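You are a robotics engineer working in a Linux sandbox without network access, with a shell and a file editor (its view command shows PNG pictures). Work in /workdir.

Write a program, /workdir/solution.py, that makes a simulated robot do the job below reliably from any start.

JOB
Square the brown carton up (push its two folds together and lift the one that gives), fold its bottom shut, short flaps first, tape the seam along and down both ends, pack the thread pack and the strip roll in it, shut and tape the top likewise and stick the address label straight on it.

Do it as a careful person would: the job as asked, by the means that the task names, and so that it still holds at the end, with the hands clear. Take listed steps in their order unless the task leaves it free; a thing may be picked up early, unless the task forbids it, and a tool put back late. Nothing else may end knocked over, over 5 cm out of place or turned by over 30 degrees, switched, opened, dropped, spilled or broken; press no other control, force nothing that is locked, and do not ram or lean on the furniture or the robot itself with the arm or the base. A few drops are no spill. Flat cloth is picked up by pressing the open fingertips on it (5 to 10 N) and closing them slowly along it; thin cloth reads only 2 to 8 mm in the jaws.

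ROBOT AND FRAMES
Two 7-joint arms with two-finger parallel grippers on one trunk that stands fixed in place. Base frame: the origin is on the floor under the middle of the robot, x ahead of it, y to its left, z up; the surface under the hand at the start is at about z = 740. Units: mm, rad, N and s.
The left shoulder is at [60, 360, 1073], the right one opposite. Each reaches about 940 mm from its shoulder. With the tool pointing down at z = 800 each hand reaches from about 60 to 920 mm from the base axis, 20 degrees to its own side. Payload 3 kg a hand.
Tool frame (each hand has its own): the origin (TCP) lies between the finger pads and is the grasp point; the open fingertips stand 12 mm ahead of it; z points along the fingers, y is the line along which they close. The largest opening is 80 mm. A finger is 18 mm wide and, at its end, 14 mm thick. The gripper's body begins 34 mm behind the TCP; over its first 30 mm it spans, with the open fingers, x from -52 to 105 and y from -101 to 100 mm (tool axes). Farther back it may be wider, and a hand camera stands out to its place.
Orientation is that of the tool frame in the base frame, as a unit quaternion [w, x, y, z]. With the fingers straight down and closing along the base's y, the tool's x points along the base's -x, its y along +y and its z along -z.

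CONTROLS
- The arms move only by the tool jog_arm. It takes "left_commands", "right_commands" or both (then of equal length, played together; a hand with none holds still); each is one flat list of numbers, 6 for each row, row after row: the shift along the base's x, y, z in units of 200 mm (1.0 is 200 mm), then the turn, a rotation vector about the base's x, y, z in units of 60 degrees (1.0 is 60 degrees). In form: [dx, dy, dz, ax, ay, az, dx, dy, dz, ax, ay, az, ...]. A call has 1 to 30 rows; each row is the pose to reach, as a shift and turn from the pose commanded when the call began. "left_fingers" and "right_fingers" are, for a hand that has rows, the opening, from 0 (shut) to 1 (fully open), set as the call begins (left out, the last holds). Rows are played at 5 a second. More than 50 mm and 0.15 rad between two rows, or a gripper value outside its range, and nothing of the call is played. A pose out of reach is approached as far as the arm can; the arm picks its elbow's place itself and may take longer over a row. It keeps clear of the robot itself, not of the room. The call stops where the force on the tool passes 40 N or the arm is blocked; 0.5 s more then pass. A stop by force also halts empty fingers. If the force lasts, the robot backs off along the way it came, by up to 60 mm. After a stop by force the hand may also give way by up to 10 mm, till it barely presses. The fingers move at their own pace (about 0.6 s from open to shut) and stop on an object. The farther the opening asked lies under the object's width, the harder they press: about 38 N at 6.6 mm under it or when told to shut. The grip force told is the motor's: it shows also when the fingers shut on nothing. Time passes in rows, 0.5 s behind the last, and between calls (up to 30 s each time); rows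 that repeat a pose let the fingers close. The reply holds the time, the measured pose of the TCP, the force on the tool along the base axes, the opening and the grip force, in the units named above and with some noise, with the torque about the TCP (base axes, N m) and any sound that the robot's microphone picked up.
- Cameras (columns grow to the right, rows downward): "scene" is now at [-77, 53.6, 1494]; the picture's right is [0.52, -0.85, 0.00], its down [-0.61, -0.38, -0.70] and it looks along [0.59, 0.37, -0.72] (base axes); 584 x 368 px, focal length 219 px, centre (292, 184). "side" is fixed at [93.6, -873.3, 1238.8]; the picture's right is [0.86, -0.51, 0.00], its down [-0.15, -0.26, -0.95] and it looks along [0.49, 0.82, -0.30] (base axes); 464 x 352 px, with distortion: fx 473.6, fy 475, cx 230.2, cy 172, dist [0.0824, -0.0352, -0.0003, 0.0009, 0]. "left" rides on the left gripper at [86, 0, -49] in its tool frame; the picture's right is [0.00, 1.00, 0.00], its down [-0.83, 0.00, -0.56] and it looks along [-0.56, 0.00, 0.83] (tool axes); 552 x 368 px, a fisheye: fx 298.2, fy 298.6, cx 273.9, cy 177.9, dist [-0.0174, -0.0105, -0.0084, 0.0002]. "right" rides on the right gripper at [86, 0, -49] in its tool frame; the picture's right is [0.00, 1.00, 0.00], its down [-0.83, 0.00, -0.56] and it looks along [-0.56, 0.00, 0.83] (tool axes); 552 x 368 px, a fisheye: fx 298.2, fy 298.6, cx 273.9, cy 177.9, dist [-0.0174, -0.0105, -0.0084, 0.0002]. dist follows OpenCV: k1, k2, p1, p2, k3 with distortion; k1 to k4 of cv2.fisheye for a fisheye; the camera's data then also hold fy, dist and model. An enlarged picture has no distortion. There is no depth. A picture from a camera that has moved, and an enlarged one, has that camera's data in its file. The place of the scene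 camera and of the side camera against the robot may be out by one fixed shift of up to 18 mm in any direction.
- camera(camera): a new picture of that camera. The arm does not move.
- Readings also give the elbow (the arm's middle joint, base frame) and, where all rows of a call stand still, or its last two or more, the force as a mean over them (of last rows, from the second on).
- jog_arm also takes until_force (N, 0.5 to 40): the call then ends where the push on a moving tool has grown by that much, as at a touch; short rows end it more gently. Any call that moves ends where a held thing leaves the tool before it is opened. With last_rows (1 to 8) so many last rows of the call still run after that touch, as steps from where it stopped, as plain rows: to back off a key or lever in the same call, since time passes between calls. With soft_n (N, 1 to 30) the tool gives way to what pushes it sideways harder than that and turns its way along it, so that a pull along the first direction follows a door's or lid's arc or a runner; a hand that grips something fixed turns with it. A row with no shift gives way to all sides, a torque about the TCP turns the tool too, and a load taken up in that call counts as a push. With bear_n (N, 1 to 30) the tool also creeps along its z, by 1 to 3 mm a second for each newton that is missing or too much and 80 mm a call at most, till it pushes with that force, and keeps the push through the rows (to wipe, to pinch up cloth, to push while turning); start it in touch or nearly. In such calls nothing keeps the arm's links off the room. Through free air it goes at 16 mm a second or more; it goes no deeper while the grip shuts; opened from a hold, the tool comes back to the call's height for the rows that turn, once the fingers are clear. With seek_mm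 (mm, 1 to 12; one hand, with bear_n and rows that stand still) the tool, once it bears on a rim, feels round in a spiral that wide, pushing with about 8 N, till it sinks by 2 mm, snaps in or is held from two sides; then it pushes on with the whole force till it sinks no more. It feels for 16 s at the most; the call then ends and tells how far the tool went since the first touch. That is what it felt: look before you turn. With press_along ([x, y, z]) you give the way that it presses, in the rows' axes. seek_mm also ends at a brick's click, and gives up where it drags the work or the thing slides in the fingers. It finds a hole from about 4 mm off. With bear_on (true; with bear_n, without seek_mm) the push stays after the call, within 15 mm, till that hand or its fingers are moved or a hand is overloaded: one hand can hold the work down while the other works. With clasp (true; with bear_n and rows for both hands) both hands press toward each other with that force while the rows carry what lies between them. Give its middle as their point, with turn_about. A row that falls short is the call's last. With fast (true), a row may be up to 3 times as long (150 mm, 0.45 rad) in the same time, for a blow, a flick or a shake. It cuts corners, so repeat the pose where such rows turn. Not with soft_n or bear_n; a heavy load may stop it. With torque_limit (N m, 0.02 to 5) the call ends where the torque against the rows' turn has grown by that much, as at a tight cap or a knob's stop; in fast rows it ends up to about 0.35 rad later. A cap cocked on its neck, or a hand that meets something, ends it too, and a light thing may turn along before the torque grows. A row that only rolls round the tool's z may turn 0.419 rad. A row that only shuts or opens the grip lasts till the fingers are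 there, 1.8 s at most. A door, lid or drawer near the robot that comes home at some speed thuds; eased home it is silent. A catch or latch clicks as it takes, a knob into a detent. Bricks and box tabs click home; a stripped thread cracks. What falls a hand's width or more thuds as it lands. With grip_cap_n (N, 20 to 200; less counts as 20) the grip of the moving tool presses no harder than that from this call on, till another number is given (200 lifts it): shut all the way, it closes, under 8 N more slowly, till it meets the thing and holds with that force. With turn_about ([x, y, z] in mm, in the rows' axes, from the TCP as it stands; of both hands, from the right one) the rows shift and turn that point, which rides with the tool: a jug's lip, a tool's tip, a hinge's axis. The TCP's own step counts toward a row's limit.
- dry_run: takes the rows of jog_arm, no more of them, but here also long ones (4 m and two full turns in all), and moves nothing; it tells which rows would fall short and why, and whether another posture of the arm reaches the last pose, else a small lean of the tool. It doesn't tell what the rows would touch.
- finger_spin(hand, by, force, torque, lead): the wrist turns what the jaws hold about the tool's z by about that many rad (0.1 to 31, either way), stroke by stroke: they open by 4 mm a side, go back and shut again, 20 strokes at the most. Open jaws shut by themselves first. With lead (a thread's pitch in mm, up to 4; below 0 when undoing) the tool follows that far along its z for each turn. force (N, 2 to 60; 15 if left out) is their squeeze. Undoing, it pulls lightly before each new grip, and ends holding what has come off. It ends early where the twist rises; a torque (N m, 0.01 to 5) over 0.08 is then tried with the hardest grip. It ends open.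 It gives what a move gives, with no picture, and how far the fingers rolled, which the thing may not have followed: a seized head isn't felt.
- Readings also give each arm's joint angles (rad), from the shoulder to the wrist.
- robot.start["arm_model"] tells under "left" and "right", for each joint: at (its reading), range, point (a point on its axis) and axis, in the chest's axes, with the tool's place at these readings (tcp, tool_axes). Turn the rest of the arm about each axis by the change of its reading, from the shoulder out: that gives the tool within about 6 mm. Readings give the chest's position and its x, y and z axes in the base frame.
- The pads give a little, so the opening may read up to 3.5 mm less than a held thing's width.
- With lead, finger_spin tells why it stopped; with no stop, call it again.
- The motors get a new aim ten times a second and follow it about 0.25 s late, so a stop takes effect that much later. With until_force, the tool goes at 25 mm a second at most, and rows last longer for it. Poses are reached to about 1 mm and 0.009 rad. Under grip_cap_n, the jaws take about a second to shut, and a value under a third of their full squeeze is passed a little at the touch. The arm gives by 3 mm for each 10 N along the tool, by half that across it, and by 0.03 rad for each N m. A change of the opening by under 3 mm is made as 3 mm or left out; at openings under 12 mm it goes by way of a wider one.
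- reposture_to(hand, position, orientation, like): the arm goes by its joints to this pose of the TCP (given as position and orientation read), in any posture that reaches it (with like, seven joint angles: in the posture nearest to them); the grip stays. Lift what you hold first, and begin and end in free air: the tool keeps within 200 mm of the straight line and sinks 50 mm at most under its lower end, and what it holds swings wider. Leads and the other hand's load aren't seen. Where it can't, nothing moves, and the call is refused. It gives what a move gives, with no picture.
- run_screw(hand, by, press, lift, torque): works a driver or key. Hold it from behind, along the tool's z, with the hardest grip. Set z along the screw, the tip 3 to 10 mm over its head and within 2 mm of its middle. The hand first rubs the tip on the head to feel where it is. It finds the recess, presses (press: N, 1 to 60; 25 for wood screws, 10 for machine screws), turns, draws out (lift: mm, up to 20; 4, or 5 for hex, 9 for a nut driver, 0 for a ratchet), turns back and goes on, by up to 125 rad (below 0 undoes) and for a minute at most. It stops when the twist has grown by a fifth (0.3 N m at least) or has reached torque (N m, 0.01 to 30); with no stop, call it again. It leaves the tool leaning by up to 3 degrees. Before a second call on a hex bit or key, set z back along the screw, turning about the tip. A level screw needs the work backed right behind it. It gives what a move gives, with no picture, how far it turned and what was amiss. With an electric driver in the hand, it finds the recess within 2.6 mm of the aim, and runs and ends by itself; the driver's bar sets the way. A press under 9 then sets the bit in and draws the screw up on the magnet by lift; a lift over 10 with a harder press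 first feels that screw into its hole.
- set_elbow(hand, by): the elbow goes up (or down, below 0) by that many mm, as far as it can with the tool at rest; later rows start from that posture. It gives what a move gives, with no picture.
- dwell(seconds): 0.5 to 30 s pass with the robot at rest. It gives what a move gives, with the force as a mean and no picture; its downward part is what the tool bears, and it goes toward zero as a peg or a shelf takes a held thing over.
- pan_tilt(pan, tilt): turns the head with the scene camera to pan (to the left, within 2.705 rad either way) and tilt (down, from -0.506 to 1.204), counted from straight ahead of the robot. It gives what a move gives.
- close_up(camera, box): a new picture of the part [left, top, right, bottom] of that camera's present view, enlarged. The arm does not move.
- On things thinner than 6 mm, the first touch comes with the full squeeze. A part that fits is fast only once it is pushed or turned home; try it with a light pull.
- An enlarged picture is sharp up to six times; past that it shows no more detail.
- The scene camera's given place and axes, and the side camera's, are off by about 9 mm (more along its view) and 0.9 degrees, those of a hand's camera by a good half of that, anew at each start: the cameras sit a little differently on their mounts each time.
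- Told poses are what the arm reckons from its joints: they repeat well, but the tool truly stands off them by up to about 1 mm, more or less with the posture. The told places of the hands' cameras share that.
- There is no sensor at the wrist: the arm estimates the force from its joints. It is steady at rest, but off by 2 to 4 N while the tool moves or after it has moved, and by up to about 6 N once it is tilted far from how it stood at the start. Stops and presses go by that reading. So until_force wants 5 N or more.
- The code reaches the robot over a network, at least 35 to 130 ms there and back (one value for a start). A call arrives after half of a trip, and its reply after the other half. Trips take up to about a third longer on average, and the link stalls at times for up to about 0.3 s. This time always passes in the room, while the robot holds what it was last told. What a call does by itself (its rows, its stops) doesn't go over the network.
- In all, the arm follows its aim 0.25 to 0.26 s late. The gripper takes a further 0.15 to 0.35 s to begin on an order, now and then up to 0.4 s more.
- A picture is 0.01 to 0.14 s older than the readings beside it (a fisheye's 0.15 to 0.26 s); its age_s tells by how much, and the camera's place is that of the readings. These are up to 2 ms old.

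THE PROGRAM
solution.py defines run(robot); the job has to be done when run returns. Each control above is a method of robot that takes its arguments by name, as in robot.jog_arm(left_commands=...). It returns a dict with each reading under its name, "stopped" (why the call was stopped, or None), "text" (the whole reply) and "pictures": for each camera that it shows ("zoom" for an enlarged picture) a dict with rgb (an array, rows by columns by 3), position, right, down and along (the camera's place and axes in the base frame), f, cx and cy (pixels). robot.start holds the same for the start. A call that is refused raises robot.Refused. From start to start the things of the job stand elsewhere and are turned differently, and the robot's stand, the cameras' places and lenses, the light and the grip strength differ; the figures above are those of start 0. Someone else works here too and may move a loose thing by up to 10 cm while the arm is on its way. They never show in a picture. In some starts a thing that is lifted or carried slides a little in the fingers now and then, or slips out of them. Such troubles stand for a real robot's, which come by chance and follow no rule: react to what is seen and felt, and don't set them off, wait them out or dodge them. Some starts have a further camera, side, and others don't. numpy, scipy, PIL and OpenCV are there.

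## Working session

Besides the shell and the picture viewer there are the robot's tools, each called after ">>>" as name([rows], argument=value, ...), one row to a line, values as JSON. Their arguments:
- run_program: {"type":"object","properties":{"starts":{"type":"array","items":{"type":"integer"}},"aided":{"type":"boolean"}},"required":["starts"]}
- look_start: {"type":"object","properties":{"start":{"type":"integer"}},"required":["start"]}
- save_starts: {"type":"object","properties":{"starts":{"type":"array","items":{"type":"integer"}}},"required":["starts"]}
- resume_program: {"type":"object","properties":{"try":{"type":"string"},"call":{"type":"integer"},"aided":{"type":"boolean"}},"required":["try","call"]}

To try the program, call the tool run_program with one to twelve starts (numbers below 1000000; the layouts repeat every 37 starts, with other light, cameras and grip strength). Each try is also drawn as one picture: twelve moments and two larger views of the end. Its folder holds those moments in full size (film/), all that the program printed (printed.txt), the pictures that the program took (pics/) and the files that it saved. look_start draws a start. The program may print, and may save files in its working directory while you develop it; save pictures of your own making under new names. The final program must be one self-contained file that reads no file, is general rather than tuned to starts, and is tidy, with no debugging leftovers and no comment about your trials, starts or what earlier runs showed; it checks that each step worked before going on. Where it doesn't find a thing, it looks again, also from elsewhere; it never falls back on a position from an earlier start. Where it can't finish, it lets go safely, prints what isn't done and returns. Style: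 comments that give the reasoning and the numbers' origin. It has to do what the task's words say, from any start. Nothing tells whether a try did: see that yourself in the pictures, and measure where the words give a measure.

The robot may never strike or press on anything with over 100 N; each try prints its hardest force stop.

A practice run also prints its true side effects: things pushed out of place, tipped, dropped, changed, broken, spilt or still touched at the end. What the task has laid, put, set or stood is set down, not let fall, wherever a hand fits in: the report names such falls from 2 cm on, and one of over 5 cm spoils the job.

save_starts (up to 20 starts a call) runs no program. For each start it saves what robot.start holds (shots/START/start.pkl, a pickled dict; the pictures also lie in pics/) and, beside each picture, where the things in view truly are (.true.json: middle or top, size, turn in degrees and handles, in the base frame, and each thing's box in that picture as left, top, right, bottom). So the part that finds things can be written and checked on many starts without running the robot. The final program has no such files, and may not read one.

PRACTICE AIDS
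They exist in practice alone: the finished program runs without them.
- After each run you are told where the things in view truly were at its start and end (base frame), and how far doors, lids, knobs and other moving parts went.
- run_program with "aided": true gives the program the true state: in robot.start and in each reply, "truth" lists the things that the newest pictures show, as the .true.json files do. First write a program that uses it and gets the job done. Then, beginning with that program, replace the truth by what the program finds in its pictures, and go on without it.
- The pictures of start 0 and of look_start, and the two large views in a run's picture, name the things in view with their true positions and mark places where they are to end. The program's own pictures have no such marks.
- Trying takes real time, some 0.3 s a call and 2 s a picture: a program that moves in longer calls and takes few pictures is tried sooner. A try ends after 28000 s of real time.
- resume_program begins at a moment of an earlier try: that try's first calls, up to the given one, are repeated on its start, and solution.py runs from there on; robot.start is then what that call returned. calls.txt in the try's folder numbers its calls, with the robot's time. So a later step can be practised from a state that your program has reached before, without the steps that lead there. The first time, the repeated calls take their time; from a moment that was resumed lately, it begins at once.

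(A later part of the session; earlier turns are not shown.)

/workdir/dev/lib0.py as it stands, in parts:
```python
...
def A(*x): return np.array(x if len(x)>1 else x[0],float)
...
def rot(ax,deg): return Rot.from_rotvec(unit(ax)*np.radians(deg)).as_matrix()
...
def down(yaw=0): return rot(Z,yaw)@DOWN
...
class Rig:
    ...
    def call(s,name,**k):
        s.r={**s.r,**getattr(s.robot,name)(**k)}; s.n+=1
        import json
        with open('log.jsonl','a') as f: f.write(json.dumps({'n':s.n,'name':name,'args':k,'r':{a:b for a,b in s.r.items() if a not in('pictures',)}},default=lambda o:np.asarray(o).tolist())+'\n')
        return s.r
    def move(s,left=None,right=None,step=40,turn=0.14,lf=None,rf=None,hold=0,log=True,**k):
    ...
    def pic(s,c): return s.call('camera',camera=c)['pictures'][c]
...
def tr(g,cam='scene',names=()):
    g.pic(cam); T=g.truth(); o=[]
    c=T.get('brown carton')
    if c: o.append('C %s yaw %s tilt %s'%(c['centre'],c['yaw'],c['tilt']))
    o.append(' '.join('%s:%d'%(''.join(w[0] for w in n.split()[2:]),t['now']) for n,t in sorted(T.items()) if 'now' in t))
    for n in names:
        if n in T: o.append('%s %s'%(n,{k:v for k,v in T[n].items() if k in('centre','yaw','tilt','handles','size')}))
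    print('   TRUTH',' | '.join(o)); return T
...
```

```bash
cd /workdir; cat > solution.py <<'E'
import sys,time; sys.path.insert(0,'/workdir/dev')
from lib0 import *
def run(robot):
    g=Rig(robot); c2=A(498,-30,0); zt=752.5
    RL=down(-90); RR=down(90)
    g.move(left=(c2+182*Y+Z*zt,RL),right=(c2-182*Y+Z*zt,RR),step=5,lf=50,rf=50,log=False) if 0 else None
    g.move(left=(c2+200*Y+Z*800,RL),right=(c2-200*Y+Z*800,RR),lf=50,rf=50,log=False)
    g.move(left=(c2+200*Y+Z*760,RL),right=(c2-200*Y+Z*760,RR),step=15,log=False)
    g.move(left=[(c2+200*Y+Z*zt,RL),(c2+168.5*Y+Z*zt,RL)],right=[(c2-200*Y+Z*zt,RR),(c2-168.5*Y+Z*zt,RR)],step=4,hold=2)
    g.move(right=(c2-168.5*Y+Z*(zt+15),RR),step=3,hold=1); tr(g)
    Y0=lambda a:c2[1]+170-140*(1-np.cos(np.radians(min(a,90))))
    def W(a,s,h): return A(c2[0],Y0(a)-s,743.5+h+np.interp(a,[8,16,95,108],[0,5,5,0]))
    def L(a,pre):
        t=np.radians(np.interp(a,[15,45],[0,25])); r=np.radians(a)
        zz=A(np.sin(t),-np.cos(t)); mx=A(np.cos(t),np.sin(t))
        h=-2.5+12*np.cos(t)+9*np.sin(t)+np.interp(a,[95,108],[0,5])
        tip=A(0,h)+9*mx+12*zz
        s=-tip[0]-3.5*np.sin(r)+ (0 if tip[1]>0 else -np.tan(t)*tip[1])
        n=A(-np.sin(r),np.cos(r))
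        for pt in (A(0,h)+48*mx-38*zz,A(0,h)+48*mx-80*zz):
            s=min(s,(n@pt-3.5)/np.sin(r))
        return W(a,s+pre,h),rot(X,-np.degrees(t))@down(-90)
    def P(a,pre):
        r=np.radians(a); k=140-np.interp(a,[45,90],[0,8])
        tipc=A(200+k*np.cos(r)+3.5*np.sin(r),k*np.sin(r)-3.5*np.cos(r))
        return W(a,tipc[0]+9-pre,tipc[1]+np.interp(a,[70,100],[4,12])),RR
    pre=lambda a:np.interp(a,[8,14,22,45,90],[9,6.5,3.5,2,1.5])
    a0=8
    for a1 in (22,45,70,90,108):
        aa=np.linspace(a0,a1,9)[1:]
        if g.move(right=[P(a,pre(a)) for a in aa],left=[L(a,pre(a)) for a in aa],hold=2): return
        a0=a1
        tr(g)
    def N(a,pre):
        r=np.radians(a); h=140*np.sin(r)+3.5-48-pre
        k=(h+3.5*np.cos(r))/np.sin(r) if a<=125 else 80-(a-125)*0.1
        h=k*np.sin(r)-3.5*np.cos(r)
        return W(108,0,0)+A(0,-(200+k*np.cos(r)+3.5*np.sin(r)+9),h+12),RR
    if g.move(right=N(108,-5),step=6): return
    if g.move(right=N(108,4),step=3,hold=2): return
    tr(g); g.pic('side')
    pl=g.cmd['left'][0]
    g.move(left=[(pl+A(0,20,5),None),(pl+A(0,60,170),None),((500,250,1000),RL)],step=40); T=tr(g)
    if T['brown carton right wall']['now']<95: return
    a0=105
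    for a1 in(125,145,165):
        if g.move(right=[N(a,np.interp(a,[108,125],[4,1])) for a in np.arange(a0+5,a1+1,5)],step=8,hold=1): return
        tr(g); a0=a1
    g.pic('side')
    g.move(right=[N(a,0) for a in np.arange(160,104,-5)],step=10,hold=1); tr(g)
    g.move(right=(g.cmd['right'][0]+A(0,-40,60),None),step=10); tr(g); g.pic('side')
E
sed -i '/if 0 else None/d' solution.py
```

```text
(no output)
```

>>> resume_program(try="008_start5", call=6, aided=true)

```text
start 5: the program ran to its end; ended at 54 s after 39 calls; force stops 0; side effects: none; picture: runs/023_start5/film.png
truly, at the start (base frame, mm): brown carton middle [635.0, 34.0, 742.0], turned -87.0 degrees; thread pack middle [660.0, 242.0, 765.0], turned -135.0 degrees; brown carton inside top [595.0, 32.0, 813.0], turned -87.0 degrees; strip roll middle [649.0, 352.0, 765.0], turned -31.0 degrees; address label middle [835.0, 250.0, 815.0], turned -98.0 degrees; brown carton back wall middle [643.0, -106.0, 751.0], turned to 178.0 degrees (shut 90.0, open 0.0); brown carton right wall middle [644.0, -136.0, 744.0], turned to 2.0 degrees (shut 90.0, open 0.0); brown carton back bottom flap middle [562.0, -111.0, 751.0], turned to 0.0 degrees (shut 90.0, open 0.0); brown carton back top flap middle [724.0, -101.0, 751.0], turned to 0.0 degrees (shut 90.0, open 0.0); brown carton right bottom flap middle [567.0, -140.0, 744.0], turned to -0.0 degrees (shut 90.0, open 0.0); brown carton right top flap middle [722.0, -132.0, 744.0], turned to -0.0 degrees (shut 90.0, open 0.0); brown carton front bottom flap middle [554.0, 29.0, 742.0], turned to 0.0 degrees (shut 90.0, open 0.0); brown carton front top flap middle [716.0, 38.0, 742.0], turned to 0.0 degrees (shut 90.0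, open 0.0); brown carton left wall middle [633.0, 64.0, 748.0], turned to 2.0 degrees (shut 90.0, open 0.0); brown carton left bottom flap middle [556.0, 59.0, 748.0], turned to 0.0 degrees (shut 90.0, open 0.0); brown carton left top flap middle [710.0, 68.0, 748.0], turned to 0.0 degrees (shut 90.0, open 0.0)
truly, at the end (base frame, mm): brown carton middle [498.0, 7.0, 742.0], turned -90.0 degrees; thread pack middle [660.0, 242.0, 765.0], turned -135.0 degrees; brown carton inside top [459.0, 7.0, 813.0], turned -90.0 degrees; strip roll middle [649.0, 352.0, 765.0], turned -31.0 degrees; address label middle [835.0, 250.0, 815.0], turned -98.0 degrees; brown carton right wall middle [498.0, -114.0, 810.0], turned to 73.7 degrees (shut 90.0, open 0.0); brown carton right bottom flap middle [421.0, -114.0, 810.0], turned to 0.0 degrees (shut 90.0, open 0.0); brown carton right top flap middle [576.0, -114.0, 810.0], turned to 0.1 degrees (shut 90.0, open 0.0); brown carton back wall middle [498.0, -32.0, 880.0], turned to 106.3 degrees (shut 90.0, open 0.0); brown carton back bottom flap middle [417.0, -32.0, 880.0], turned to 0.2 degrees (shut 90.0, open 0.0); brown carton back top flap middle [580.0, -32.0, 880.0], turned to 0.0 degrees (shut 90.0, open 0.0); brown carton left wall middle [498.0, 89.0, 811.0], turned to 73.7 degrees (shut 90.0, open 0.0); brown carton left top flap middle [576.0, 89.0, 811.0], turned to 0.1 degrees (shut 90.0, open 0.0); brown carton left bottom flap middle [421.0, 89.0, 811.0], turned to 0.3 degrees (shut 90.0, open 0.0); red tape gun middle [636.0, -409.0, 769.0], turned 35.0 degrees; brown carton front bottom flap middle [417.0, 7.0, 742.0], turned to 0.2 degrees (shut 90.0, open 0.0)
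truly, parts that move: brown carton back wall turns from 90 (shut) to 0 (open) degrees: 178 at the start, 53.4 to 178 on the way, 106.3 at the end; brown carton right wall turns from 90 (shut) to 0 (open) degrees: 2 at the start, 2 to 126.6 on the way, 73.7 at the end; brown carton back bottom flap turns from 90 (shut) to 0 (open) degrees: 0 at the start, 0 to 0.2 on the way, 0.2 at the end; brown carton back top flap turns from 90 (shut) to 0 (open) degrees: 0 at the start, 0 to 0 on the way, 0 at the end; brown carton right bottom flap turns from 90 (shut) to 0 (open) degrees: -0 at the start, -0 to -0 on the way, 0 at the end; brown carton right top flap turns from 90 (shut) to 0 (open) degrees: -0 at the start, -0 to 0.1 on the way, 0.1 at the end; brown carton front bottom flap turns from 90 (shut) to 0 (open) degrees: 0 at the start, 0 to 0.2 on the way, 0.2 at the end; brown carton front top flap turns from 90 (shut) to 0 (open) degrees: 0 at the start, 0 to 0.4 on the way, 0.4 at the end
 ftf:0 lbf:0 ltf:0 lw:47 rbf:0 rtf:0 rw:47
#16 30.4 l [498.1  62.4 760.1] err [ 0.1 -0.3 -0.6] F [-1.7  3.1  0. ] op 49.9 ey 310.0 
#16 30.4 r [ 498.4 -208.7  878.8] err [0.4 0.3 0.1] F [ 0.  -3.7 -0.3] op 49.9 ey -335.9 
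   TRUTH C [499.0, -51.0, 748.0] yaw -90.0 tilt 3 | bbf:0 btf:0 bw:105 fbf:0 ftf:0 lbf:0 ltf:0 lw:74 rbf:0 rtf:0 rw:74
#18 33.1 l [498.8  29.6 761.2] err [0.8 0.2 0.5] F [0.  4.1 1.4] op 49.9 ey 289.0 
#18 33.1 r [ 498.4 -211.7  889.8] err [ 0.4 -0.7 -0. ] F [ 0.  -3.5  1.4] op 49.9 ey -336.0 
   TRUTH C [499.0, -104.0, 752.0] yaw -90.0 tilt 6 | bbf:0 btf:0 bw:94 fbf:0 ftf:0 lbf:0 ltf:0 lw:85 rbf:0 rtf:0 rw:85
#20 35.9 l [501.1  58.5 759.7] err [ 3.1  5.5 -1. ] F [-1.2 16.7 -5.1] op 49.9 ey 314.0 
#20 35.9 r [ 499.5 -176.3  883.4] err [ 1.5 -6.3  1.3] F [  0.7 -17.    4.4] op 49.9 ey -329.1 
   TRUTH C [501.0, -83.0, 765.0] yaw -90.0 tilt 13 | bbf:0 btf:0 bw:92 fbf:0 ftf:0 lbf:0 ltf:0 lw:87 rbf:0 rtf:0 rw:87
#22 37.9 r [ 499.2 -185.5  848.9] err [ 1.2 -3.2 -0.2] F [ -0.2 -10.    3.5] op 49.9 ey -332.1 
#23 39.7 r [ 499.1 -187.3  839.8] err [ 1.1 -2.1 -0.3] F [ 0.  -7.7  2.2] op 49.9 ey -332.1 
   TRUTH C [500.0, -90.0, 742.0] yaw -90.0 tilt 0 | bbf:0 btf:0 bw:79 fbf:0 ftf:0 lbf:0 ltf:0 lw:100 rbf:0 rtf:0 rw:100
#26 42.8 l [499.7 249.6 999.8] err [-0.3 -0.4 -0.2] F [ 0.3 -1.3 -1.3] op 49.9 ey 324.9 
   TRUTH C [499.0, -75.0, 742.0] yaw -90.0 tilt 0 | bbf:0 btf:0 bw:84 fbf:0 ftf:0 lbf:0 ltf:0 lw:95 rbf:0 rtf:0 rw:95
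#28 44.5 r [ 500.9 -162.4  833.7] err [2.9 2.4 9. ] F [ 0.1  0.5 24. ] op 49.9 ey -324.9 
   TRUTH C [499.0, -75.0, 742.0] yaw -90.0 tilt 0 | bbf:0 btf:0 bw:72 fbf:0 ftf:0 lbf:0 ltf:0 lw:107 rbf:0 rtf:0 rw:107
#30 46.3 r [ 498.4 -147.1  803.3] err [0.4 0.  0.2] F [ 0.5 -0.1  1.7] op 49.9 ey -316.0 
   TRUTH C [499.0, -69.0, 742.0] yaw -90.0 tilt 0 | bbf:0 btf:0 bw:53 fbf:0 ftf:0 lbf:0 ltf:0 lw:126 rbf:0 rtf:0 rw:126
#32 48.0 r [ 498.9 -136.8  778.2] err [ 0.9 -0.3 -0.4] F [ 2.6 -1.3  1.7] op 49.9 ey -306.1 
   TRUTH C [499.0, -39.0, 742.0] yaw -90.0 tilt 0 | bbf:0 btf:0 bw:54 fbf:0 ftf:0 lbf:0 ltf:0 lw:125 rbf:0 rtf:0 rw:125
#35 51.5 r [ 498.4 -188.3  845.7] err [ 0.4  0.  -0.5] F [-0.4  0.3  2. ] op 49.9 ey -333.0 
   TRUTH C [498.0, 7.0, 742.0] yaw -90.0 tilt 0 | bbf:0 btf:0 bw:106 fbf:0 ftf:0 lbf:0 ltf:0 lw:73 rbf:0 rtf:0 rw:73
#37 53.9 r [ 498.3 -227.8  906.3] err [0.3 0.5 0.1] F [ 1.2  0.6 -0.5] op 49.9 ey -336.9 
   TRUTH C [498.0, 7.0, 742.0] yaw -90.0 tilt 0 | bbf:0 btf:0 bw:106 fbf:0 lbf:0 ltf:0 lw:73 rbf:0 rtf:0 rw:73
```

```bash
cd /workdir; head -20 $(ls -d runs/* | tail -1)/printed.txt | cut -c1-150
```

```text
#3 14.8 l [499.6 148.1 752.7] err [1.6 9.6 0.2] F [ 0.6 27.3  5.2] op 49.9 ey 296.9 
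#3 14.8 r [ 499.1 -208.7  752.7] err [  1.1 -10.2   0.2] F [ -0.1 -28.7   3.4] op 50.1 ey -324.0 
#4 16.6 r [ 499.5 -207.9  766.5] err [ 1.5 -9.4 -1. ] F [ -0.6 -24.7   3.8] op 50.1 ey -327.0 
   TRUTH C [499.0, 39.0, 742.0] yaw -90.0 tilt 0 | bbf:0 btf:0 bw:172 fbf:0 ftf:0 lbf:0 ltf:0 lw:7 rbf:0 rtf:0 rw:7
#6 19.4 l [498.8 139.7 758.4] err [ 0.8  2.  -0.5] F [ 0.4  7.9 -1.2] op 49.9 ey 316.0 
#6 19.4 r [ 498.9 -209.   801.3] err [ 0.9 -2.2 -0.4] F [ 1.  -7.2  2.7] op 49.9 ey -334.9 
   TRUTH C [499.0, 30.0, 745.0] yaw -90.0 tilt 2 | bbf:0 btf:0 bw:155 fbf:0 ftf:0 lbf:0 ltf:0 lw:24 rbf:0 rtf:0 rw:24
  elbow [292.0, 339.0, 1301.9] [-0.07, 0.56, 0.471, 2.428, 0.063, 0.117, -1.304] left hand out of reach, approached as far as the arm can: row 1
  elbow [289.1, 325.1, 1304.0] [-0.007, 0.552, 0.463, 2.412, 0.417, 0.119, -1.6] left hand out of reach, approached as far as the arm can: row 1
  elbow [293.0, 327.9, 1300.0] [-0.042, 0.572, 0.527, 2.382, 0.737, 0.126, -1.901] left hand out of reach, approached as far as the arm can: row 1
#14 27.6 l [498.2 112.4 760.4] err [ 0.2 -0.3 -0.3] F [0.  4.4 1. ] op 49.9 ey 339.0 
#14 27.6 r [ 498.9 -210.   848.8] err [ 0.9 -0.5 -0.2] F [ 0.3 -4.2  1.4] op 49.9 ey -336.7 
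   TRUTH C [499.0, -1.0, 748.0] yaw -90.0 tilt 2 | bbf:0 btf:0 bw:132 fbf:0 ftf:0 lbf:0 ltf:0 lw:47 rbf:0 rtf:0 rw:47
#16 30.4 l [498.1  62.4 760.1] err [ 0.1 -0.3 -0.6] F [-1.7  3.1  0. ] op 49.9 ey 310.0 
#16 30.4 r [ 498.4 -208.7  878.8] err [0.4 0.3 0.1] F [ 0.  -3.7 -0.3] op 49.9 ey -335.9 
   TRUTH C [499.0, -51.0, 748.0] yaw -90.0 tilt 3 | bbf:0 btf:0 bw:105 fbf:0 ftf:0 lbf:0 ltf:0 lw:74 rbf:0 rtf:0 rw:74
#18 33.1 l [498.8  29.6 761.2] err [0.8 0.2 0.5] F [0.  4.1 1.4] op 49.9 ey 289.0 
#18 33.1 r [ 498.4 -211.7  889.8] err [ 0.4 -0.7 -0. ] F [ 0.  -3.5  1.4] op 49.9 ey -336.0 
   TRUTH C [499.0, -104.0, 752.0] yaw -90.0 tilt 6 | bbf:0 btf:0 bw:94 fbf:0 ftf:0 lbf:0 ltf:0 lw:85 rbf:0 rtf:0 rw:85
#20 35.9 l [501.1  58.5 759.7] err [ 3.1  5.5 -1. ] F [-1.2 16.7 -5.1] op 49.9 ey 314.0 
```

```bash
cd /workdir; cat > dev/steps.py <<'E'
from lib0 import *
sin=lambda a:np.sin(np.radians(a)); cos=lambda a:np.cos(np.radians(a))
class Fail(Exception): pass
def must(st):
    if st: raise Fail(st)
def ang(g):
    T=tr(g); return T
class Sq:
    def __init__(s,g,c2): s.g=g; s.c=A(c2)
    def W(s,a,u,h): return A(s.c[0],s.c[1]+170-140*(1-cos(min(a,90)))-u,743.5+h)
    def L(s,a,pre,lift):
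        t=np.interp(a,[15,45],[0,25])
        zz=A(sin(t),-cos(t)); mx=A(cos(t),sin(t)); h=-2.5+12*cos(t)+9*sin(t)
        tip=A(0,h)+9*mx+12*zz
        u=-tip[0]-3.5*sin(a)+(0 if tip[1]>0 else -np.tan(np.radians(t))*tip[1])
        u=min(u,(A(-sin(a),cos(a))@(A(0,h)+50*mx-45*zz)-3.5)/sin(a))
        return s.W(a,u+pre,h+lift),rot(X,-t)@down(-90)
    def P(s,a,pre,lift):
        return s.W(a,200+140*cos(a)+3.5*sin(a)+9-pre,140*sin(a)-3.5*cos(a)+4+lift),down(90)
    def V(s,a,pre,gap,w=50):
        t=np.interp(a,[100,125],[15,0]); t0=15
        zt=A(-sin(t),-cos(t)); yt=A(-cos(t),sin(t))
        # the top fingertip keeps its place on the back wall from 90 degrees on
        b=min(a,90); y0=A(-cos(t0),sin(t0)); hl=140*sin(b)+3.5+gap; hr=hl-w*sin(t0)
        Q=A(200+140*cos(b)+3.5*sin(b),140*sin(b)-3.5*cos(b))
        ur=max(Q[0]+(Q[1]-hr)*-np.tan(np.radians(t0)), 200+(3.5+hr*cos(b))/sin(b))
        tip=A(ur-pre,hr)+w*y0+140*A(cos(a)-cos(b),sin(a)-sin(b))
        p=tip-w/2*yt-12*zt
        return s.W(a,*p),rot(X,t)@down(0)
    def open(s):
        g=s.g; c2=s.c; zt=752.5; RL=down(-90); RR=down(90)
        g.move(left=(c2+200*Y+Z*800,RL),right=(c2-200*Y+Z*800,RR),lf=50,rf=50,log=False)
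        g.move(left=(c2+200*Y+Z*760,RL),right=(c2-200*Y+Z*760,RR),step=15,log=False)
        must(g.move(left=[(c2+200*Y+Z*zt,RL),(c2+168.5*Y+Z*zt,RL)],right=[(c2-200*Y+Z*zt,RR),(c2-168.5*Y+Z*zt,RR)],step=4,hold=2))
        must(g.move(right=(c2-168.5*Y+Z*(zt+15),RR),step=3,hold=1,log=False))
        pre=lambda a:np.interp(a,[8,14,22,45,90],[9,6.5,3.5,2,1.5]); lift=lambda a:np.interp(a,[8,16],[0,4])
        aa=[10,12,14,16,19,22,26,30,35,40,45,50,55,60,65,70]
        must(g.move(right=[s.P(a,pre(a),lift(a)) for a in aa],left=[s.L(a,pre(a),lift(a)) for a in aa],hold=1)); tr(g)
        aa=[60,50,40,30,20]; pre=lambda a:np.interp(a,[20,40,70],[-3,0,1])
        must(g.move(right=[s.P(a,pre(a),3) for a in aa],left=[s.L(a,pre(a),3) for a in aa])); tr(g)
    def over(s,top=150,hold=0):
        g=s.g; a0=20
        p=g.cmd['right'][0]; v=s.V(a0,-12,0)
        g.move(right=[(p+A(0,-10,70),None),(v[0]+Z*55,v[1])],log=False)
        must(g.move(right=v,left=s.L(a0,0,1.5),step=10,log=False)); tr(g)
        must(g.move(right=s.V(a0,2,0),left=s.L(a0,2,1.5),step=5,hold=1)); tr(g)
        pre=lambda a:np.interp(a,[22,45,90,100],[3,2,1.5,0]); gap=lambda a:np.interp(a,[20,30,70,85,100,125],[0,2.5,1,-4,-4,-1])
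        aa=[24,28,32,36,40,45,50,55,60,65,70,75,80,85]
        must(g.move(right=[s.V(a,pre(a),gap(a)) for a in aa],left=[s.L(a,pre(a),2.5) for a in aa],hold=1)); tr(g)
        pl=g.cmd['left'][0]
        g.move(left=[(pl+A(0,20,5),None),(pl+A(0,60,170),None),((500,250,1000),down(-90))],log=False); tr(g)
        v85=s.V(85,0,0)[0]; sh=Y*140*cos(85)
        VV=lambda a,gp:(s.V(a,pre(a),gp)[0]+Y*140*(cos(85)-cos(min(a,90))),s.V(a,0,0)[1])
        must(g.move(right=[VV(a,gap(a)) for a in np.arange(90,top+1,5)],step=13,hold=1)); tr(g)
        if hold: g.call('dwell',seconds=hold)
        must(g.move(right=[VV(a,np.interp(a,[95,125],[2,-1])) for a in np.arange(top-5,94,-5)],step=13,hold=1)); tr(g)
        g.move(right=(g.cmd['right'][0]+A(0,-30,50),None),step=15,log=False); tr(g)
E
cat > solution.py <<'E'
import sys,time; sys.path.insert(0,'/workdir/dev')
from steps import *
def run(robot):
    g=Rig(robot); s=Sq(g,(498,-30,0))
    try:
        s.open(); s.over(150); g.pic('side')
    except Fail as e: print('FAIL',e)
E
```

```text
(no output)
```

>>> resume_program(try="008_start5", call=6, aided=true)

```text
start 5: the program ran to its end; ended at 52 s after 30 calls; force stops 0; side effects: none; picture: runs/024_start5/film.png
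truly, at the start (base frame, mm): brown carton middle [635.0, 34.0, 742.0], turned -87.0 degrees; thread pack middle [660.0, 242.0, 765.0], turned -135.0 degrees; brown carton inside top [595.0, 32.0, 813.0], turned -87.0 degrees; strip roll middle [649.0, 352.0, 765.0], turned -31.0 degrees; address label middle [835.0, 250.0, 815.0], turned -98.0 degrees; brown carton back wall middle [643.0, -106.0, 751.0], turned to 178.0 degrees (shut 90.0, open 0.0); brown carton right wall middle [644.0, -136.0, 744.0], turned to 2.0 degrees (shut 90.0, open 0.0); brown carton back bottom flap middle [562.0, -111.0, 751.0], turned to 0.0 degrees (shut 90.0, open 0.0); brown carton back top flap middle [724.0, -101.0, 751.0], turned to 0.0 degrees (shut 90.0, open 0.0); brown carton right bottom flap middle [567.0, -140.0, 744.0], turned to -0.0 degrees (shut 90.0, open 0.0); brown carton right top flap middle [722.0, -132.0, 744.0], turned to -0.0 degrees (shut 90.0, open 0.0); brown carton front bottom flap middle [554.0, 29.0, 742.0], turned to 0.0 degrees (shut 90.0, open 0.0); brown carton front top flap middle [716.0, 38.0, 742.0], turned to 0.0 degrees (shut 90.0, open 0.0); brown carton left wall middle [633.0, 64.0, 748.0], turned to 2.0 degrees (shut 90.0, open 0.0); brown carton left bottom flap middle [556.0, 59.0, 748.0], turned to 0.0 degrees (shut 90.0, open 0.0); brown carton left top flap middle [710.0, 68.0, 748.0], turned to 0.0 degrees (shut 90.0, open 0.0)
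truly, at the end (base frame, mm): brown carton middle [498.0, -3.0, 742.0], turned -90.0 degrees; thread pack middle [660.0, 242.0, 765.0], turned -135.0 degrees; brown carton inside top [458.0, -3.0, 813.0], turned -90.0 degrees; strip roll middle [649.0, 352.0, 765.0], turned -31.0 degrees; address label middle [835.0, 250.0, 815.0], turned -98.0 degrees; brown carton back wall middle [498.0, -126.0, 814.0], turned to 150.9 degrees (shut 90.0, open 0.0); brown carton back top flap middle [580.0, -125.0, 814.0], turned to 0.0 degrees (shut 90.0, open 0.0); brown carton back bottom flap middle [417.0, -126.0, 814.0], turned to 0.2 degrees (shut 90.0, open 0.0); brown carton right wall middle [499.0, -165.0, 776.0], turned to 29.1 degrees (shut 90.0, open 0.0); brown carton right bottom flap middle [421.0, -166.0, 776.0], turned to -0.0 degrees (shut 90.0, open 0.0); brown carton right top flap middle [576.0, -165.0, 776.0], turned to -0.0 degrees (shut 90.0, open 0.0); brown carton left wall middle [498.0, 37.0, 779.0], turned to 29.1 degrees (shut 90.0, open 0.0); brown carton front bottom flap middle [417.0, -4.0, 742.0], turned to 0.1 degrees (shut 90.0, open 0.0); brown carton front top flap middle [579.0, -3.0, 742.0], turned to 0.1 degrees (shut 90.0, open 0.0); brown carton left bottom flap middle [420.0, 36.0, 779.0], turned to 0.3 degrees (shut 90.0, open 0.0); brown carton left top flap middle [575.0, 37.0, 779.0], turned to 0.1 degrees (shut 90.0, open 0.0)
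truly, parts that move: brown carton back wall turns from 90 (shut) to 0 (open) degrees: 178 at the start, 95.8 to 178 on the way, 150.9 at the end; brown carton right wall turns from 90 (shut) to 0 (open) degrees: 2 at the start, 2 to 84.2 on the way, 29.1 at the end; brown carton back bottom flap turns from 90 (shut) to 0 (open) degrees: 0 at the start, 0 to 0.2 on the way, 0.2 at the end; brown carton back top flap turns from 90 (shut) to 0 (open) degrees: 0 at the start, 0 to 0 on the way, 0 at the end; brown carton right bottom flap turns from 90 (shut) to 0 (open) degrees: -0 at the start, -0 to -0 on the way, -0 at the end; brown carton right top flap turns from 90 (shut) to 0 (open) degrees: -0 at the start, -0 to -0 on the way, -0 at the end; brown carton front bottom flap turns from 90 (shut) to 0 (open) degrees: 0 at the start, 0 to 0.1 on the way, 0.1 at the end; brown carton front top flap turns from 90 (shut) to 0 (open) degrees: 0 at the start, 0 to 0.2 on the way, 0.1 at the end
#3 14.8 r [ 498.8 -208.9  752.7] err [  0.8 -10.4   0.2] F [ -0.2 -29.1   3.1] op 50.1 ey -323.9 
  elbow [285.0, 317.8, 1306.0] [0.054, 0.532, 0.368, 2.423, 0.12, 0.14, -1.319] left hand out of reach, approached as far as the arm can: row 1
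  elbow [284.0, 311.0, 1306.0] [0.075, 0.536, 0.394, 2.405, 0.48, 0.136, -1.634] left hand out of reach, approached as far as the arm can: row 1
  elbow [283.0, 304.0, 1304.9] [0.106, 0.541, 0.401, 2.367, 0.845, 0.159, -1.96] left hand out of reach, approached as far as the arm can: row 1
#11 26.2 l [498.2  61.8 758.8] err [ 0.2 -0.9 -0.9] F [-1.1  2.8 -0.9] op 50.1 ey 291.0 
#11 26.2 r [ 498.2 -210.6  881.9] err [ 0.2 -0.   0. ] F [-0.9 -3.   0. ] op 49.9 ey -336.1 
   TRUTH C [499.0, -52.0, 748.0] yaw -90.0 tilt 2 | bbf:0 btf:0 bw:107 fbf:0 ftf:0 lbf:0 ltf:0 lw:72 rbf:0 rtf:0 rw:72
#13 28.4 l [498.8 144.9 756.8] err [ 0.8 -0.6  0.2] F [-0.8 -0.6  0.6] op 49.9 ey 241.1 
#13 28.4 r [ 498.7 -213.1  795.3] err [0.7 0.1 0.2] F [ 0.2 -1.   0.5] op 49.9 ey -336.1 
   TRUTH C [500.0, 26.0, 742.0] yaw -90.0 tilt 0 | bbf:0 btf:0 bw:157 fbf:0 ftf:0 lbf:0 ltf:0 lw:22 rbf:0 rtf:0 rw:22
   TRUTH C [500.0, 27.0, 742.0] yaw -90.0 tilt 0 | bbf:0 btf:0 bw:160 fbf:0 ftf:0 lbf:0 ltf:0 lw:19 rbf:0 rtf:0 rw:19
#18 35.5 l [498.4 141.4 755.4] err [0.4 0.9 0.3] F [-1.5  3.7 -0.4] op 49.9 ey 239.0 
#18 35.5 r [ 499.7 -178.3  800.7] err [ 1.7 -1.8  0.7] F [-0.7 -4.7  0.6] op 50.5 ey -328.0 
   TRUTH C [500.0, 31.0, 742.0] yaw -90.0 tilt 0 | bbf:0 btf:0 bw:160 fbf:0 ftf:0 lbf:0 ltf:0 lw:19 rbf:0 rtf:0 rw:19
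#20 39.3 l [500.2  37.2 757.9] err [ 2.2  3.2 -0.3] F [-0.3 12.  -3.3] op 49.9 ey 285.0 
#20 39.3 r [ 500.3 -182.7  892.2] err [ 2.3 -3.   4.6] F [ 0.5 -9.2 12. ] op 50.9 ey -331.0 
   TRUTH C [501.0, -82.0, 746.0] yaw -90.0 tilt 2 | bbf:0 btf:0 bw:95 fbf:0 ftf:0 lbf:0 ltf:0 lw:84 rbf:0 rtf:0 rw:84
   TRUTH C [498.0, -6.0, 742.0] yaw -90.0 tilt 0 | bbf:0 btf:0 bw:149 fbf:0 ftf:0 lbf:0 ltf:0 lw:30 rbf:0 rtf:0 rw:30
#24 46.5 r [498.5 -46.8 827.9] err [ 0.5 -0.  -0.1] F [-0.6  0.2  1.6] op 49.9 ey -270.1 
   TRUTH C [498.0, -3.0, 742.0] yaw -90.0 tilt 0 | bbf:0 btf:0 bw:150 fbf:0 ftf:0 lbf:0 ltf:0 lw:29 rbf:0 rtf:0 rw:29
#26 49.7 r [ 498.5 -157.   893.1] err [ 0.5  0.3 -0.5] F [ 1.3 -1.   1.1] op 49.9 ey -326.0 
   TRUTH C [498.0, -3.0, 742.0] yaw -90.0 tilt 0 | bbf:0 btf:0 bw:150 fbf:0 ftf:0 lbf:0 ltf:0 lw:29 rbf:0 rtf:0 rw:29
   TRUTH C [498.0, -3.0, 742.0] yaw -90.0 tilt 0 | bbf:0 btf:0 bw:150 fbf:0 ftf:0 lbf:0 ltf:0 lw:29 rbf:0 rtf:0 rw:29
```

```bash
cd /workdir; head -14 $(ls -d runs/* | tail -1)/printed.txt | cut -c1-130
```

```text
#3 14.8 l [499.3 148.1 752.9] err [1.3 9.6 0.4] F [ 0.7 25.2  6.2] op 49.9 ey 296.0 
#3 14.8 r [ 498.8 -208.9  752.7] err [  0.8 -10.4   0.2] F [ -0.2 -29.1   3.1] op 50.1 ey -323.9 
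  elbow [285.0, 317.8, 1306.0] [0.054, 0.532, 0.368, 2.423, 0.12, 0.14, -1.319] left hand out of reach, approached as far as the a
  elbow [284.0, 311.0, 1306.0] [0.075, 0.536, 0.394, 2.405, 0.48, 0.136, -1.634] left hand out of reach, approached as far as the 
  elbow [283.0, 304.0, 1304.9] [0.106, 0.541, 0.401, 2.367, 0.845, 0.159, -1.96] left hand out of reach, approached as far as the 
#11 26.2 l [498.2  61.8 758.8] err [ 0.2 -0.9 -0.9] F [-1.1  2.8 -0.9] op 50.1 ey 291.0 
#11 26.2 r [ 498.2 -210.6  881.9] err [ 0.2 -0.   0. ] F [-0.9 -3.   0. ] op 49.9 ey -336.1 
   TRUTH C [499.0, -52.0, 748.0] yaw -90.0 tilt 2 | bbf:0 btf:0 bw:107 fbf:0 ftf:0 lbf:0 ltf:0 lw:72 rbf:0 rtf:0 rw:72
#13 28.4 l [498.8 144.9 756.8] err [ 0.8 -0.6  0.2] F [-0.8 -0.6  0.6] op 49.9 ey 241.1 
#13 28.4 r [ 498.7 -213.1  795.3] err [0.7 0.1 0.2] F [ 0.2 -1.   0.5] op 49.9 ey -336.1 
   TRUTH C [500.0, 26.0, 742.0] yaw -90.0 tilt 0 | bbf:0 btf:0 bw:157 fbf:0 ftf:0 lbf:0 ltf:0 lw:22 rbf:0 rtf:0 rw:22
   TRUTH C [500.0, 27.0, 742.0] yaw -90.0 tilt 0 | bbf:0 btf:0 bw:160 fbf:0 ftf:0 lbf:0 ltf:0 lw:19 rbf:0 rtf:0 rw:19
#18 35.5 l [498.4 141.4 755.4] err [0.4 0.9 0.3] F [-1.5  3.7 -0.4] op 49.9 ey 239.0 
#18 35.5 r [ 499.7 -178.3  800.7] err [ 1.7 -1.8  0.7] F [-0.7 -4.7  0.6] op 50.5 ey -328.0 
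```

```bash
cd /workdir; python - <<'E'
s=open('dev/steps.py').read()
s=s.replace("aa=[10,12,14,16,19,22,26,30,35,40,45,50,55,60,65,70]","aa=[10,12,14,16,19,22,26,30,35,40,45,50,55,60,65,70,75,80,85,90]")
s=s.replace("aa=[60,50,40,30,20]; pre=lambda a:np.interp(a,[20,40,70],[-3,0,1])","aa=[80,70,60,50,45,35]; pre=lambda a:np.interp(a,[35,50,80],[-4,0,1])")
s=s.replace("left=[s.L(a,pre(a),3) for a in aa])); tr(g)","left=[s.L(a,pre(a),3,25) for a in aa])); tr(g)")
s=s.replace("def L(s,a,pre,lift):\n        t=np.interp(a,[15,45],[0,25])","def L(s,a,pre,lift,t=None):\n        t=np.interp(a,[15,45],[0,25]) if t is None else t")
a=s.index("    def over(")
s=s[:a]+'''    def over(s,top=150,hold=0):
        g=s.g; a0=35
        p=g.cmd['right'][0]; v=s.V(a0,-12,0)
        g.move(right=[(p+A(0,-10,70),None),(v[0]+Z*55,v[1])],log=False)
        must(g.move(right=v,left=s.L(a0,-2,1.5,25),step=10,log=False)); tr(g)
        pre=lambda a:np.interp(a,[22,45,90,100],[3,2,1.5,0]); gap=lambda a:np.interp(a,[35,42,75,90,105,125],[0,2,1,-6,-5,-1])
        aa=[35,40,45,50,55,60,65,70,75,80,85,89,93]
        must(g.move(right=[s.V(a,pre(a),gap(a)) for a in aa],left=[s.L(a,pre(a),1.5,25) for a in aa],step=14,hold=1)); tr(g)
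        pl=g.cmd['left'][0]
        g.move(left=(pl+A(0,12,0),None),step=3); tr(g)
        g.move(left=[(pl+A(0,30,5),None),(pl+A(0,60,170),None),((500,250,1000),down(-90))],log=False); tr(g)
        must(g.move(right=[s.V(a,pre(a),gap(a)) for a in np.arange(95,top+1,5)],step=13,hold=1)); tr(g)
        if hold: g.call('dwell',seconds=hold)
        must(g.move(right=[s.V(a,pre(a),np.interp(a,[95,125],[2,-1])) for a in np.arange(top-5,94,-5)],step=13,hold=1)); tr(g)
        g.move(right=(g.cmd['right'][0]+A(0,-30,50),None),step=15,log=False); tr(g)
'''
open('dev/steps.py','w').write(s)
E
```

```text
(no output)
```

>>> resume_program(try="008_start5", call=6, aided=true)

```text
start 5: the program ran to its end; ended at 52 s after 30 calls; force stops 0; side effects: none; picture: runs/025_start5/film.png
truly, at the start (base frame, mm): brown carton middle [635.0, 34.0, 742.0], turned -87.0 degrees; thread pack middle [660.0, 242.0, 765.0], turned -135.0 degrees; brown carton inside top [595.0, 32.0, 813.0], turned -87.0 degrees; strip roll middle [649.0, 352.0, 765.0], turned -31.0 degrees; address label middle [835.0, 250.0, 815.0], turned -98.0 degrees; brown carton back wall middle [643.0, -106.0, 751.0], turned to 178.0 degrees (shut 90.0, open 0.0); brown carton right wall middle [644.0, -136.0, 744.0], turned to 2.0 degrees (shut 90.0, open 0.0); brown carton back bottom flap middle [562.0, -111.0, 751.0], turned to 0.0 degrees (shut 90.0, open 0.0); brown carton back top flap middle [724.0, -101.0, 751.0], turned to 0.0 degrees (shut 90.0, open 0.0); brown carton right bottom flap middle [567.0, -140.0, 744.0], turned to -0.0 degrees (shut 90.0, open 0.0); brown carton right top flap middle [722.0, -132.0, 744.0], turned to -0.0 degrees (shut 90.0,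 open 0.0); brown carton front bottom flap middle [554.0, 29.0, 742.0], turned to 0.0 degrees (shut 90.0, open 0.0); brown carton front top flap middle [716.0, 38.0, 742.0], turned to 0.0 degrees (shut 90.0, open 0.0); brown carton left wall middle [633.0, 64.0, 748.0], turned to 2.0 degrees (shut 90.0, open 0.0); brown carton left bottom flap middle [556.0, 59.0, 748.0], turned to 0.0 degrees (shut 90.0, open 0.0); brown carton left top flap middle [710.0, 68.0, 748.0], turned to 0.0 degrees (shut 90.0, open 0.0)
truly, at the end (base frame, mm): brown carton middle [493.0, -79.0, 742.0], turned -89.0 degrees; thread pack middle [660.0, 242.0, 765.0], turned -135.0 degrees; brown carton inside top [453.0, -80.0, 813.0], turned -89.0 degrees; strip roll middle [649.0, 352.0, 765.0], turned -31.0 degrees; address label middle [835.0, 250.0, 815.0], turned -98.0 degrees; brown carton back wall middle [494.0, -206.0, 805.0], turned to 154.8 degrees (shut 90.0, open 0.0); brown carton back top flap middle [575.0, -205.0, 805.0], turned to 0.0 degrees (shut 90.0, open 0.0); brown carton back bottom flap middle [413.0, -207.0, 805.0], turned to 0.2 degrees (shut 90.0, open 0.0); brown carton right wall middle [494.0, -244.0, 772.0], turned to 25.2 degrees (shut 90.0, open 0.0); brown carton right top flap middle [572.0, -243.0, 772.0], turned to -0.0 degrees (shut 90.0, open 0.0); brown carton right bottom flap middle [417.0, -244.0, 772.0], turned to -0.0 degrees (shut 90.0, open 0.0); brown carton left wall middle [492.0, -42.0, 775.0], turned to 25.2 degrees (shut 90.0, open 0.0); brown carton left top flap middle [570.0, -41.0, 775.0], turned to 0.1 degrees (shut 90.0, open 0.0); brown carton left bottom flap middle [415.0, -43.0, 775.0], turned to 0.3 degrees (shut 90.0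, open 0.0); brown carton front top flap middle [574.0, -79.0, 742.0], turned to 0.2 degrees (shut 90.0, open 0.0); brown carton front bottom flap middle [411.0, -80.0, 742.0], turned to 0.2 degrees (shut 90.0, open 0.0)
truly, parts that move: brown carton back wall turns from 90 (shut) to 0 (open) degrees: 178 at the start, 96.1 to 178 on the way, 154.8 at the end; brown carton right wall turns from 90 (shut) to 0 (open) degrees: 2 at the start, 2 to 83.9 on the way, 25.2 at the end; brown carton back bottom flap turns from 90 (shut) to 0 (open) degrees: 0 at the start, 0 to 0.2 on the way, 0.2 at the end; brown carton back top flap turns from 90 (shut) to 0 (open) degrees: 0 at the start, 0 to 0 on the way, 0 at the end; brown carton right bottom flap turns from 90 (shut) to 0 (open) degrees: -0 at the start, -0 to -0 on the way, -0 at the end; brown carton right top flap turns from 90 (shut) to 0 (open) degrees: -0 at the start, -0 to -0 on the way, -0 at the end; brown carton front bottom flap turns from 90 (shut) to 0 (open) degrees: 0 at the start, 0 to 0.2 on the way, 0.2 at the end; brown carton front top flap turns from 90 (shut) to 0 (open) degrees: 0 at the start, 0 to 0.2 on the way, 0.2 at the end
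#3 14.8 l [499.6 148.1 752.7] err [1.6 9.6 0.2] F [ 0.6 27.3  5.2] op 49.9 ey 296.9 
#3 14.8 r [ 499.1 -208.7  752.7] err [  1.1 -10.2   0.2] F [ -0.1 -28.7   3.4] op 50.1 ey -324.0 
  elbow [285.0, 318.8, 1306.0] [0.052, 0.532, 0.367, 2.424, 0.096, 0.133, -1.299] left hand out of reach, approached as far as the arm can: row 1
  elbow [284.1, 312.0, 1306.2] [0.07, 0.538, 0.401, 2.407, 0.501, 0.127, -1.653] left hand out of reach, approached as far as the arm can: row 1
  elbow [282.8, 302.9, 1305.0] [0.11, 0.541, 0.398, 2.367, 0.855, 0.162, -1.969] left hand out of reach, approached as far as the arm can: row 1
#11 27.1 l [499.   28.4 760. ] err [1.  0.1 0.3] F [-0.3  2.4  0.9] op 49.9 ey 272.9 
#11 27.1 r [ 499.2 -212.   891.8] err [ 1.2 -1.   0.3] F [ 0.3 -3.7  2.9] op 49.9 ey -336.1 
   TRUTH C [499.0, -105.0, 756.0] yaw -90.0 tilt 8 | bbf:0 btf:0 bw:96 fbf:0 ftf:0 lbf:0 ltf:0 lw:83 rbf:0 rtf:0 rw:83
#13 29.1 l [497.5 132.3 758.9] err [-0.5 -1.6  0.2] F [-0.2 -1.6  1.4] op 49.9 ey 329.0 
#13 29.1 r [ 498.8 -215.3  827.5] err [ 0.8 -0.3 -0.4] F [ 0.3 -0.7  2. ] op 49.9 ey -338.8 
   TRUTH C [493.0, -1.0, 742.0] yaw -91.0 tilt 0 | bbf:0 btf:0 bw:137 fbf:0 ftf:0 lbf:0 ltf:0 lw:42 rbf:0 rtf:0 rw:42
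   TRUTH C [492.0, 8.0, 742.0] yaw -90.0 tilt 0 | bbf:0 btf:0 bw:152 fbf:0 ftf:0 lbf:0 ltf:0 lw:28 rbf:0 rtf:0 rw:28
#18 38.3 l [498.4  31.7 756.9] err [ 0.4 -0.9 -0.3] F [-1.4 -0.8 -1. ] op 49.9 ey 276.0 
#18 38.3 r [ 499.  -174.3  886. ] err [ 1.  -0.2 -0.1] F [0.9 0.1 0.5] op 49.9 ey -330.0 
   TRUTH C [493.0, -79.0, 742.0] yaw -89.0 tilt 0 | bbf:0 btf:0 bw:154 fbf:0 ftf:0 lbf:0 ltf:0 lw:25 rbf:0 rtf:0 rw:25
#20 39.9 l [498.   44.  756.8] err [ 0.  -0.6 -0.4] F [-0.9 -0.4  1. ] op 49.9 ey 282.8 
   TRUTH C [493.0, -79.0, 742.0] yaw -89.0 tilt 0 | bbf:0 btf:0 bw:154 fbf:0 ftf:0 lbf:0 ltf:0 lw:25 rbf:0 rtf:0 rw:25
   TRUTH C [493.0, -79.0, 742.0] yaw -89.0 tilt 0 | bbf:0 btf:0 bw:154 fbf:0 ftf:0 lbf:0 ltf:0 lw:25 rbf:0 rtf:0 rw:25
#24 47.0 r [498.3 -59.1 828.3] err [ 0.3 -0.1  0.3] F [0.5 0.  0.8] op 49.9 ey -275.8 
   TRUTH C [493.0, -79.0, 742.0] yaw -89.0 tilt 0 | bbf:0 btf:0 bw:154 fbf:0 ftf:0 lbf:0 ltf:0 lw:25 rbf:0 rtf:0 rw:25
#26 50.1 r [ 498.7 -169.4  893.5] err [ 0.7  0.1 -0.1] F [ 1.9 -1.1  1.7] op 49.9 ey -329.1 
   TRUTH C [493.0, -79.0, 742.0] yaw -89.0 tilt 0 | bbf:0 btf:0 bw:154 fbf:0 ftf:0 lbf:0 ltf:0 lw:25 rbf:0 rtf:0 rw:25
   TRUTH C [493.0, -79.0, 742.0] yaw -89.0 tilt 0 | bbf:0 btf:0 bw:154 fbf:0 ftf:0 lbf:0 ltf:0 lw:25 rbf:0 rtf:0 rw:25
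```

```bash
cd /workdir; python - <<'E'
s=open('dev/steps.py').read()
s=s.replace("v=s.V(a0,-12,0)","v=s.V(a0,-32,0)")
s=s.replace("        aa=[35,40,45","        must(g.move(right=s.V(35,2.5,0),left=s.L(35,2.5,1.5,25),step=6)); tr(g)\n        aa=[40,45")
open('dev/steps.py','w').write(s)
s=open('solution.py').read().replace("s.open(); ","")
open('solution.py','w').write(s)
E
grep -n "" runs/025_start5/calls.txt | sed -n 17,22p
```

```text
17:17 27.1 s jog_arm
18:18 27.2 s camera
19:19 29.1 s jog_arm
20:20 29.2 s camera
21:21 32.7 s jog_arm
22:22 34.5 s jog_arm
```

>>> resume_program(try="025_start5", call=19, aided=true)

```text
start 5: the program ran to its end; ended at 48 s after 12 calls; force stops 1, the hardest at 40 N; side effects: swap carton back is still touched; picture: runs/026_start5/film.png
truly, at the start (base frame, mm): brown carton middle [635.0, 34.0, 742.0], turned -87.0 degrees; thread pack middle [660.0, 242.0, 765.0], turned -135.0 degrees; brown carton inside top [595.0, 32.0, 813.0], turned -87.0 degrees; strip roll middle [649.0, 352.0, 765.0], turned -31.0 degrees; address label middle [835.0, 250.0, 815.0], turned -98.0 degrees; brown carton back wall middle [643.0, -106.0, 751.0], turned to 178.0 degrees (shut 90.0, open 0.0); brown carton right wall middle [644.0, -136.0, 744.0], turned to 2.0 degrees (shut 90.0, open 0.0); brown carton back bottom flap middle [562.0, -111.0, 751.0], turned to 0.0 degrees (shut 90.0, open 0.0); brown carton back top flap middle [724.0, -101.0, 751.0], turned to 0.0 degrees (shut 90.0, open 0.0); brown carton right bottom flap middle [567.0, -140.0, 744.0], turned to -0.0 degrees (shut 90.0, open 0.0); brown carton right top flap middle [722.0, -132.0, 744.0], turned to -0.0 degrees (shut 90.0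, open 0.0); brown carton front bottom flap middle [554.0, 29.0, 742.0], turned to 0.0 degrees (shut 90.0, open 0.0); brown carton front top flap middle [716.0, 38.0, 742.0], turned to 0.0 degrees (shut 90.0, open 0.0); brown carton left wall middle [633.0, 64.0, 748.0], turned to 2.0 degrees (shut 90.0, open 0.0); brown carton left bottom flap middle [556.0, 59.0, 748.0], turned to 0.0 degrees (shut 90.0, open 0.0); brown carton left top flap middle [710.0, 68.0, 748.0], turned to 0.0 degrees (shut 90.0, open 0.0)
truly, at the end (base frame, mm): brown carton middle [491.0, -100.0, 742.0], turned -90.0 degrees; thread pack middle [660.0, 242.0, 765.0], turned -135.0 degrees; brown carton inside top [451.0, -100.0, 813.0], turned -90.0 degrees; strip roll middle [649.0, 352.0, 765.0], turned -31.0 degrees; address label middle [835.0, 250.0, 815.0], turned -98.0 degrees; brown carton back wall middle [490.0, -1.0, 845.0], turned to 45.2 degrees (shut 90.0, open 0.0); brown carton right wall middle [491.0, -152.0, 795.0], turned to 134.8 degrees (shut 90.0, open 0.0); brown carton back top flap middle [571.0, -1.0, 845.0], turned to 0.0 degrees (shut 90.0, open 0.0); brown carton right top flap middle [568.0, -151.0, 794.0], turned to -0.0 degrees (shut 90.0, open 0.0); brown carton back bottom flap middle [409.0, -1.0, 845.0], turned to 0.2 degrees (shut 90.0, open 0.0); brown carton right bottom flap middle [413.0, -152.0, 794.0], turned to -0.0 degrees (shut 90.0, open 0.0); brown carton front top flap middle [572.0, -100.0, 742.0], turned to 0.2 degrees (shut 90.0, open 0.0); brown carton left wall middle [490.0, 51.0, 792.0], turned to 134.8 degrees (shut 90.0, open 0.0); brown carton front bottom flap middle [409.0, -100.0, 742.0], turned to 0.1 degrees (shut 90.0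, open 0.0); brown carton left top flap middle [567.0, 51.0, 792.0], turned to 0.1 degrees (shut 90.0, open 0.0); brown carton left bottom flap middle [412.0, 50.0, 792.0], turned to 0.3 degrees (shut 90.0, open 0.0)
truly, parts that move: brown carton back wall turns from 90 (shut) to 0 (open) degrees: 178 at the start, 45.2 to 178 on the way, 45.2 at the end; brown carton right wall turns from 90 (shut) to 0 (open) degrees: 2 at the start, 2 to 134.8 on the way, 134.8 at the end; brown carton back bottom flap turns from 90 (shut) to 0 (open) degrees: 0 at the start, 0 to 0.2 on the way, 0.2 at the end; brown carton back top flap turns from 90 (shut) to 0 (open) degrees: 0 at the start, 0 to 0 on the way, 0 at the end; brown carton right bottom flap turns from 90 (shut) to 0 (open) degrees: -0 at the start, -0 to -0 on the way, -0 at the end; brown carton right top flap turns from 90 (shut) to 0 (open) degrees: -0 at the start, -0 to -0 on the way, -0 at the end; brown carton front bottom flap turns from 90 (shut) to 0 (open) degrees: 0 at the start, 0 to 0.1 on the way, 0.1 at the end; brown carton front top flap turns from 90 (shut) to 0 (open) degrees: 0 at the start, 0 to 0.2 on the way, 0.2 at the end
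   TRUTH C [493.0, 0.0, 742.0] yaw -91.0 tilt 0 | bbf:0 btf:0 bw:147 fbf:0 ftf:0 lbf:0 ltf:0 lw:33 rbf:0 rtf:0 rw:33
#4 36.3 l [498.6 129.2 756.8] err [ 0.6  1.8 -0.4] F [-1.   0.6 -1. ] op 49.9 ey 326.0 
#4 36.3 r [ 497.9 -176.8  832.9] err [-0.1 -0.1  0.5] F [-0.5 -4.1  1.9] op 50.2 ey -328.2 
   TRUTH C [492.0, 17.0, 742.0] yaw -91.0 tilt 0 | bbf:0 btf:0 bw:145 fbf:0 ftf:0 lbf:0 ltf:0 lw:35 rbf:0 rtf:0 rw:35
#6 39.6 l [500.2  37.7 756.7] err [ 2.2  5.1 -0.5] F [-0.9 11.3 -0.7] op 49.9 ey 283.9 
#6 39.6 r [ 499.1 -177.1  891.5] err [ 1.1 -3.   5.4] F [ -1.7 -10.2  12. ] op 51.6 ey -329.9 
   TRUTH C [491.0, -86.0, 742.0] yaw -90.0 tilt 0 | bbf:0 btf:0 bw:94 fbf:0 ftf:0 lbf:0 ltf:0 lw:85 rbf:0 rtf:0 rw:85
#8 41.2 l [499.   45.3 757.2] err [1.  0.7 0. ] F [-0.6 -0.8 -0.8] op 49.9 ey 281.8 
   TRUTH C [491.0, -86.0, 742.0] yaw -90.0 tilt 0 | bbf:0 btf:0 bw:93 fbf:0 ftf:0 lbf:0 ltf:0 lw:86 rbf:0 rtf:0 rw:86
   TRUTH C [491.0, -86.0, 742.0] yaw -90.0 tilt 0 | bbf:0 btf:0 bw:93 fbf:0 ftf:0 lbf:0 ltf:0 lw:86 rbf:0 rtf:0 rw:86
#12 47.7 r [498.6 -79.7 858.2] err [0. 0. 0.] F [ 0.2 -0.7  2.3] op 50.1 ey -291.1 stopped in row 11 (right hand): the force on the tool passed its limit at 40 N (the readings are from after the stop)
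FAIL stopped in row 11 (right hand): the force on the tool passed its limit at 40 N (the readings are from after the stop); the commanded pose is now the measured one
```

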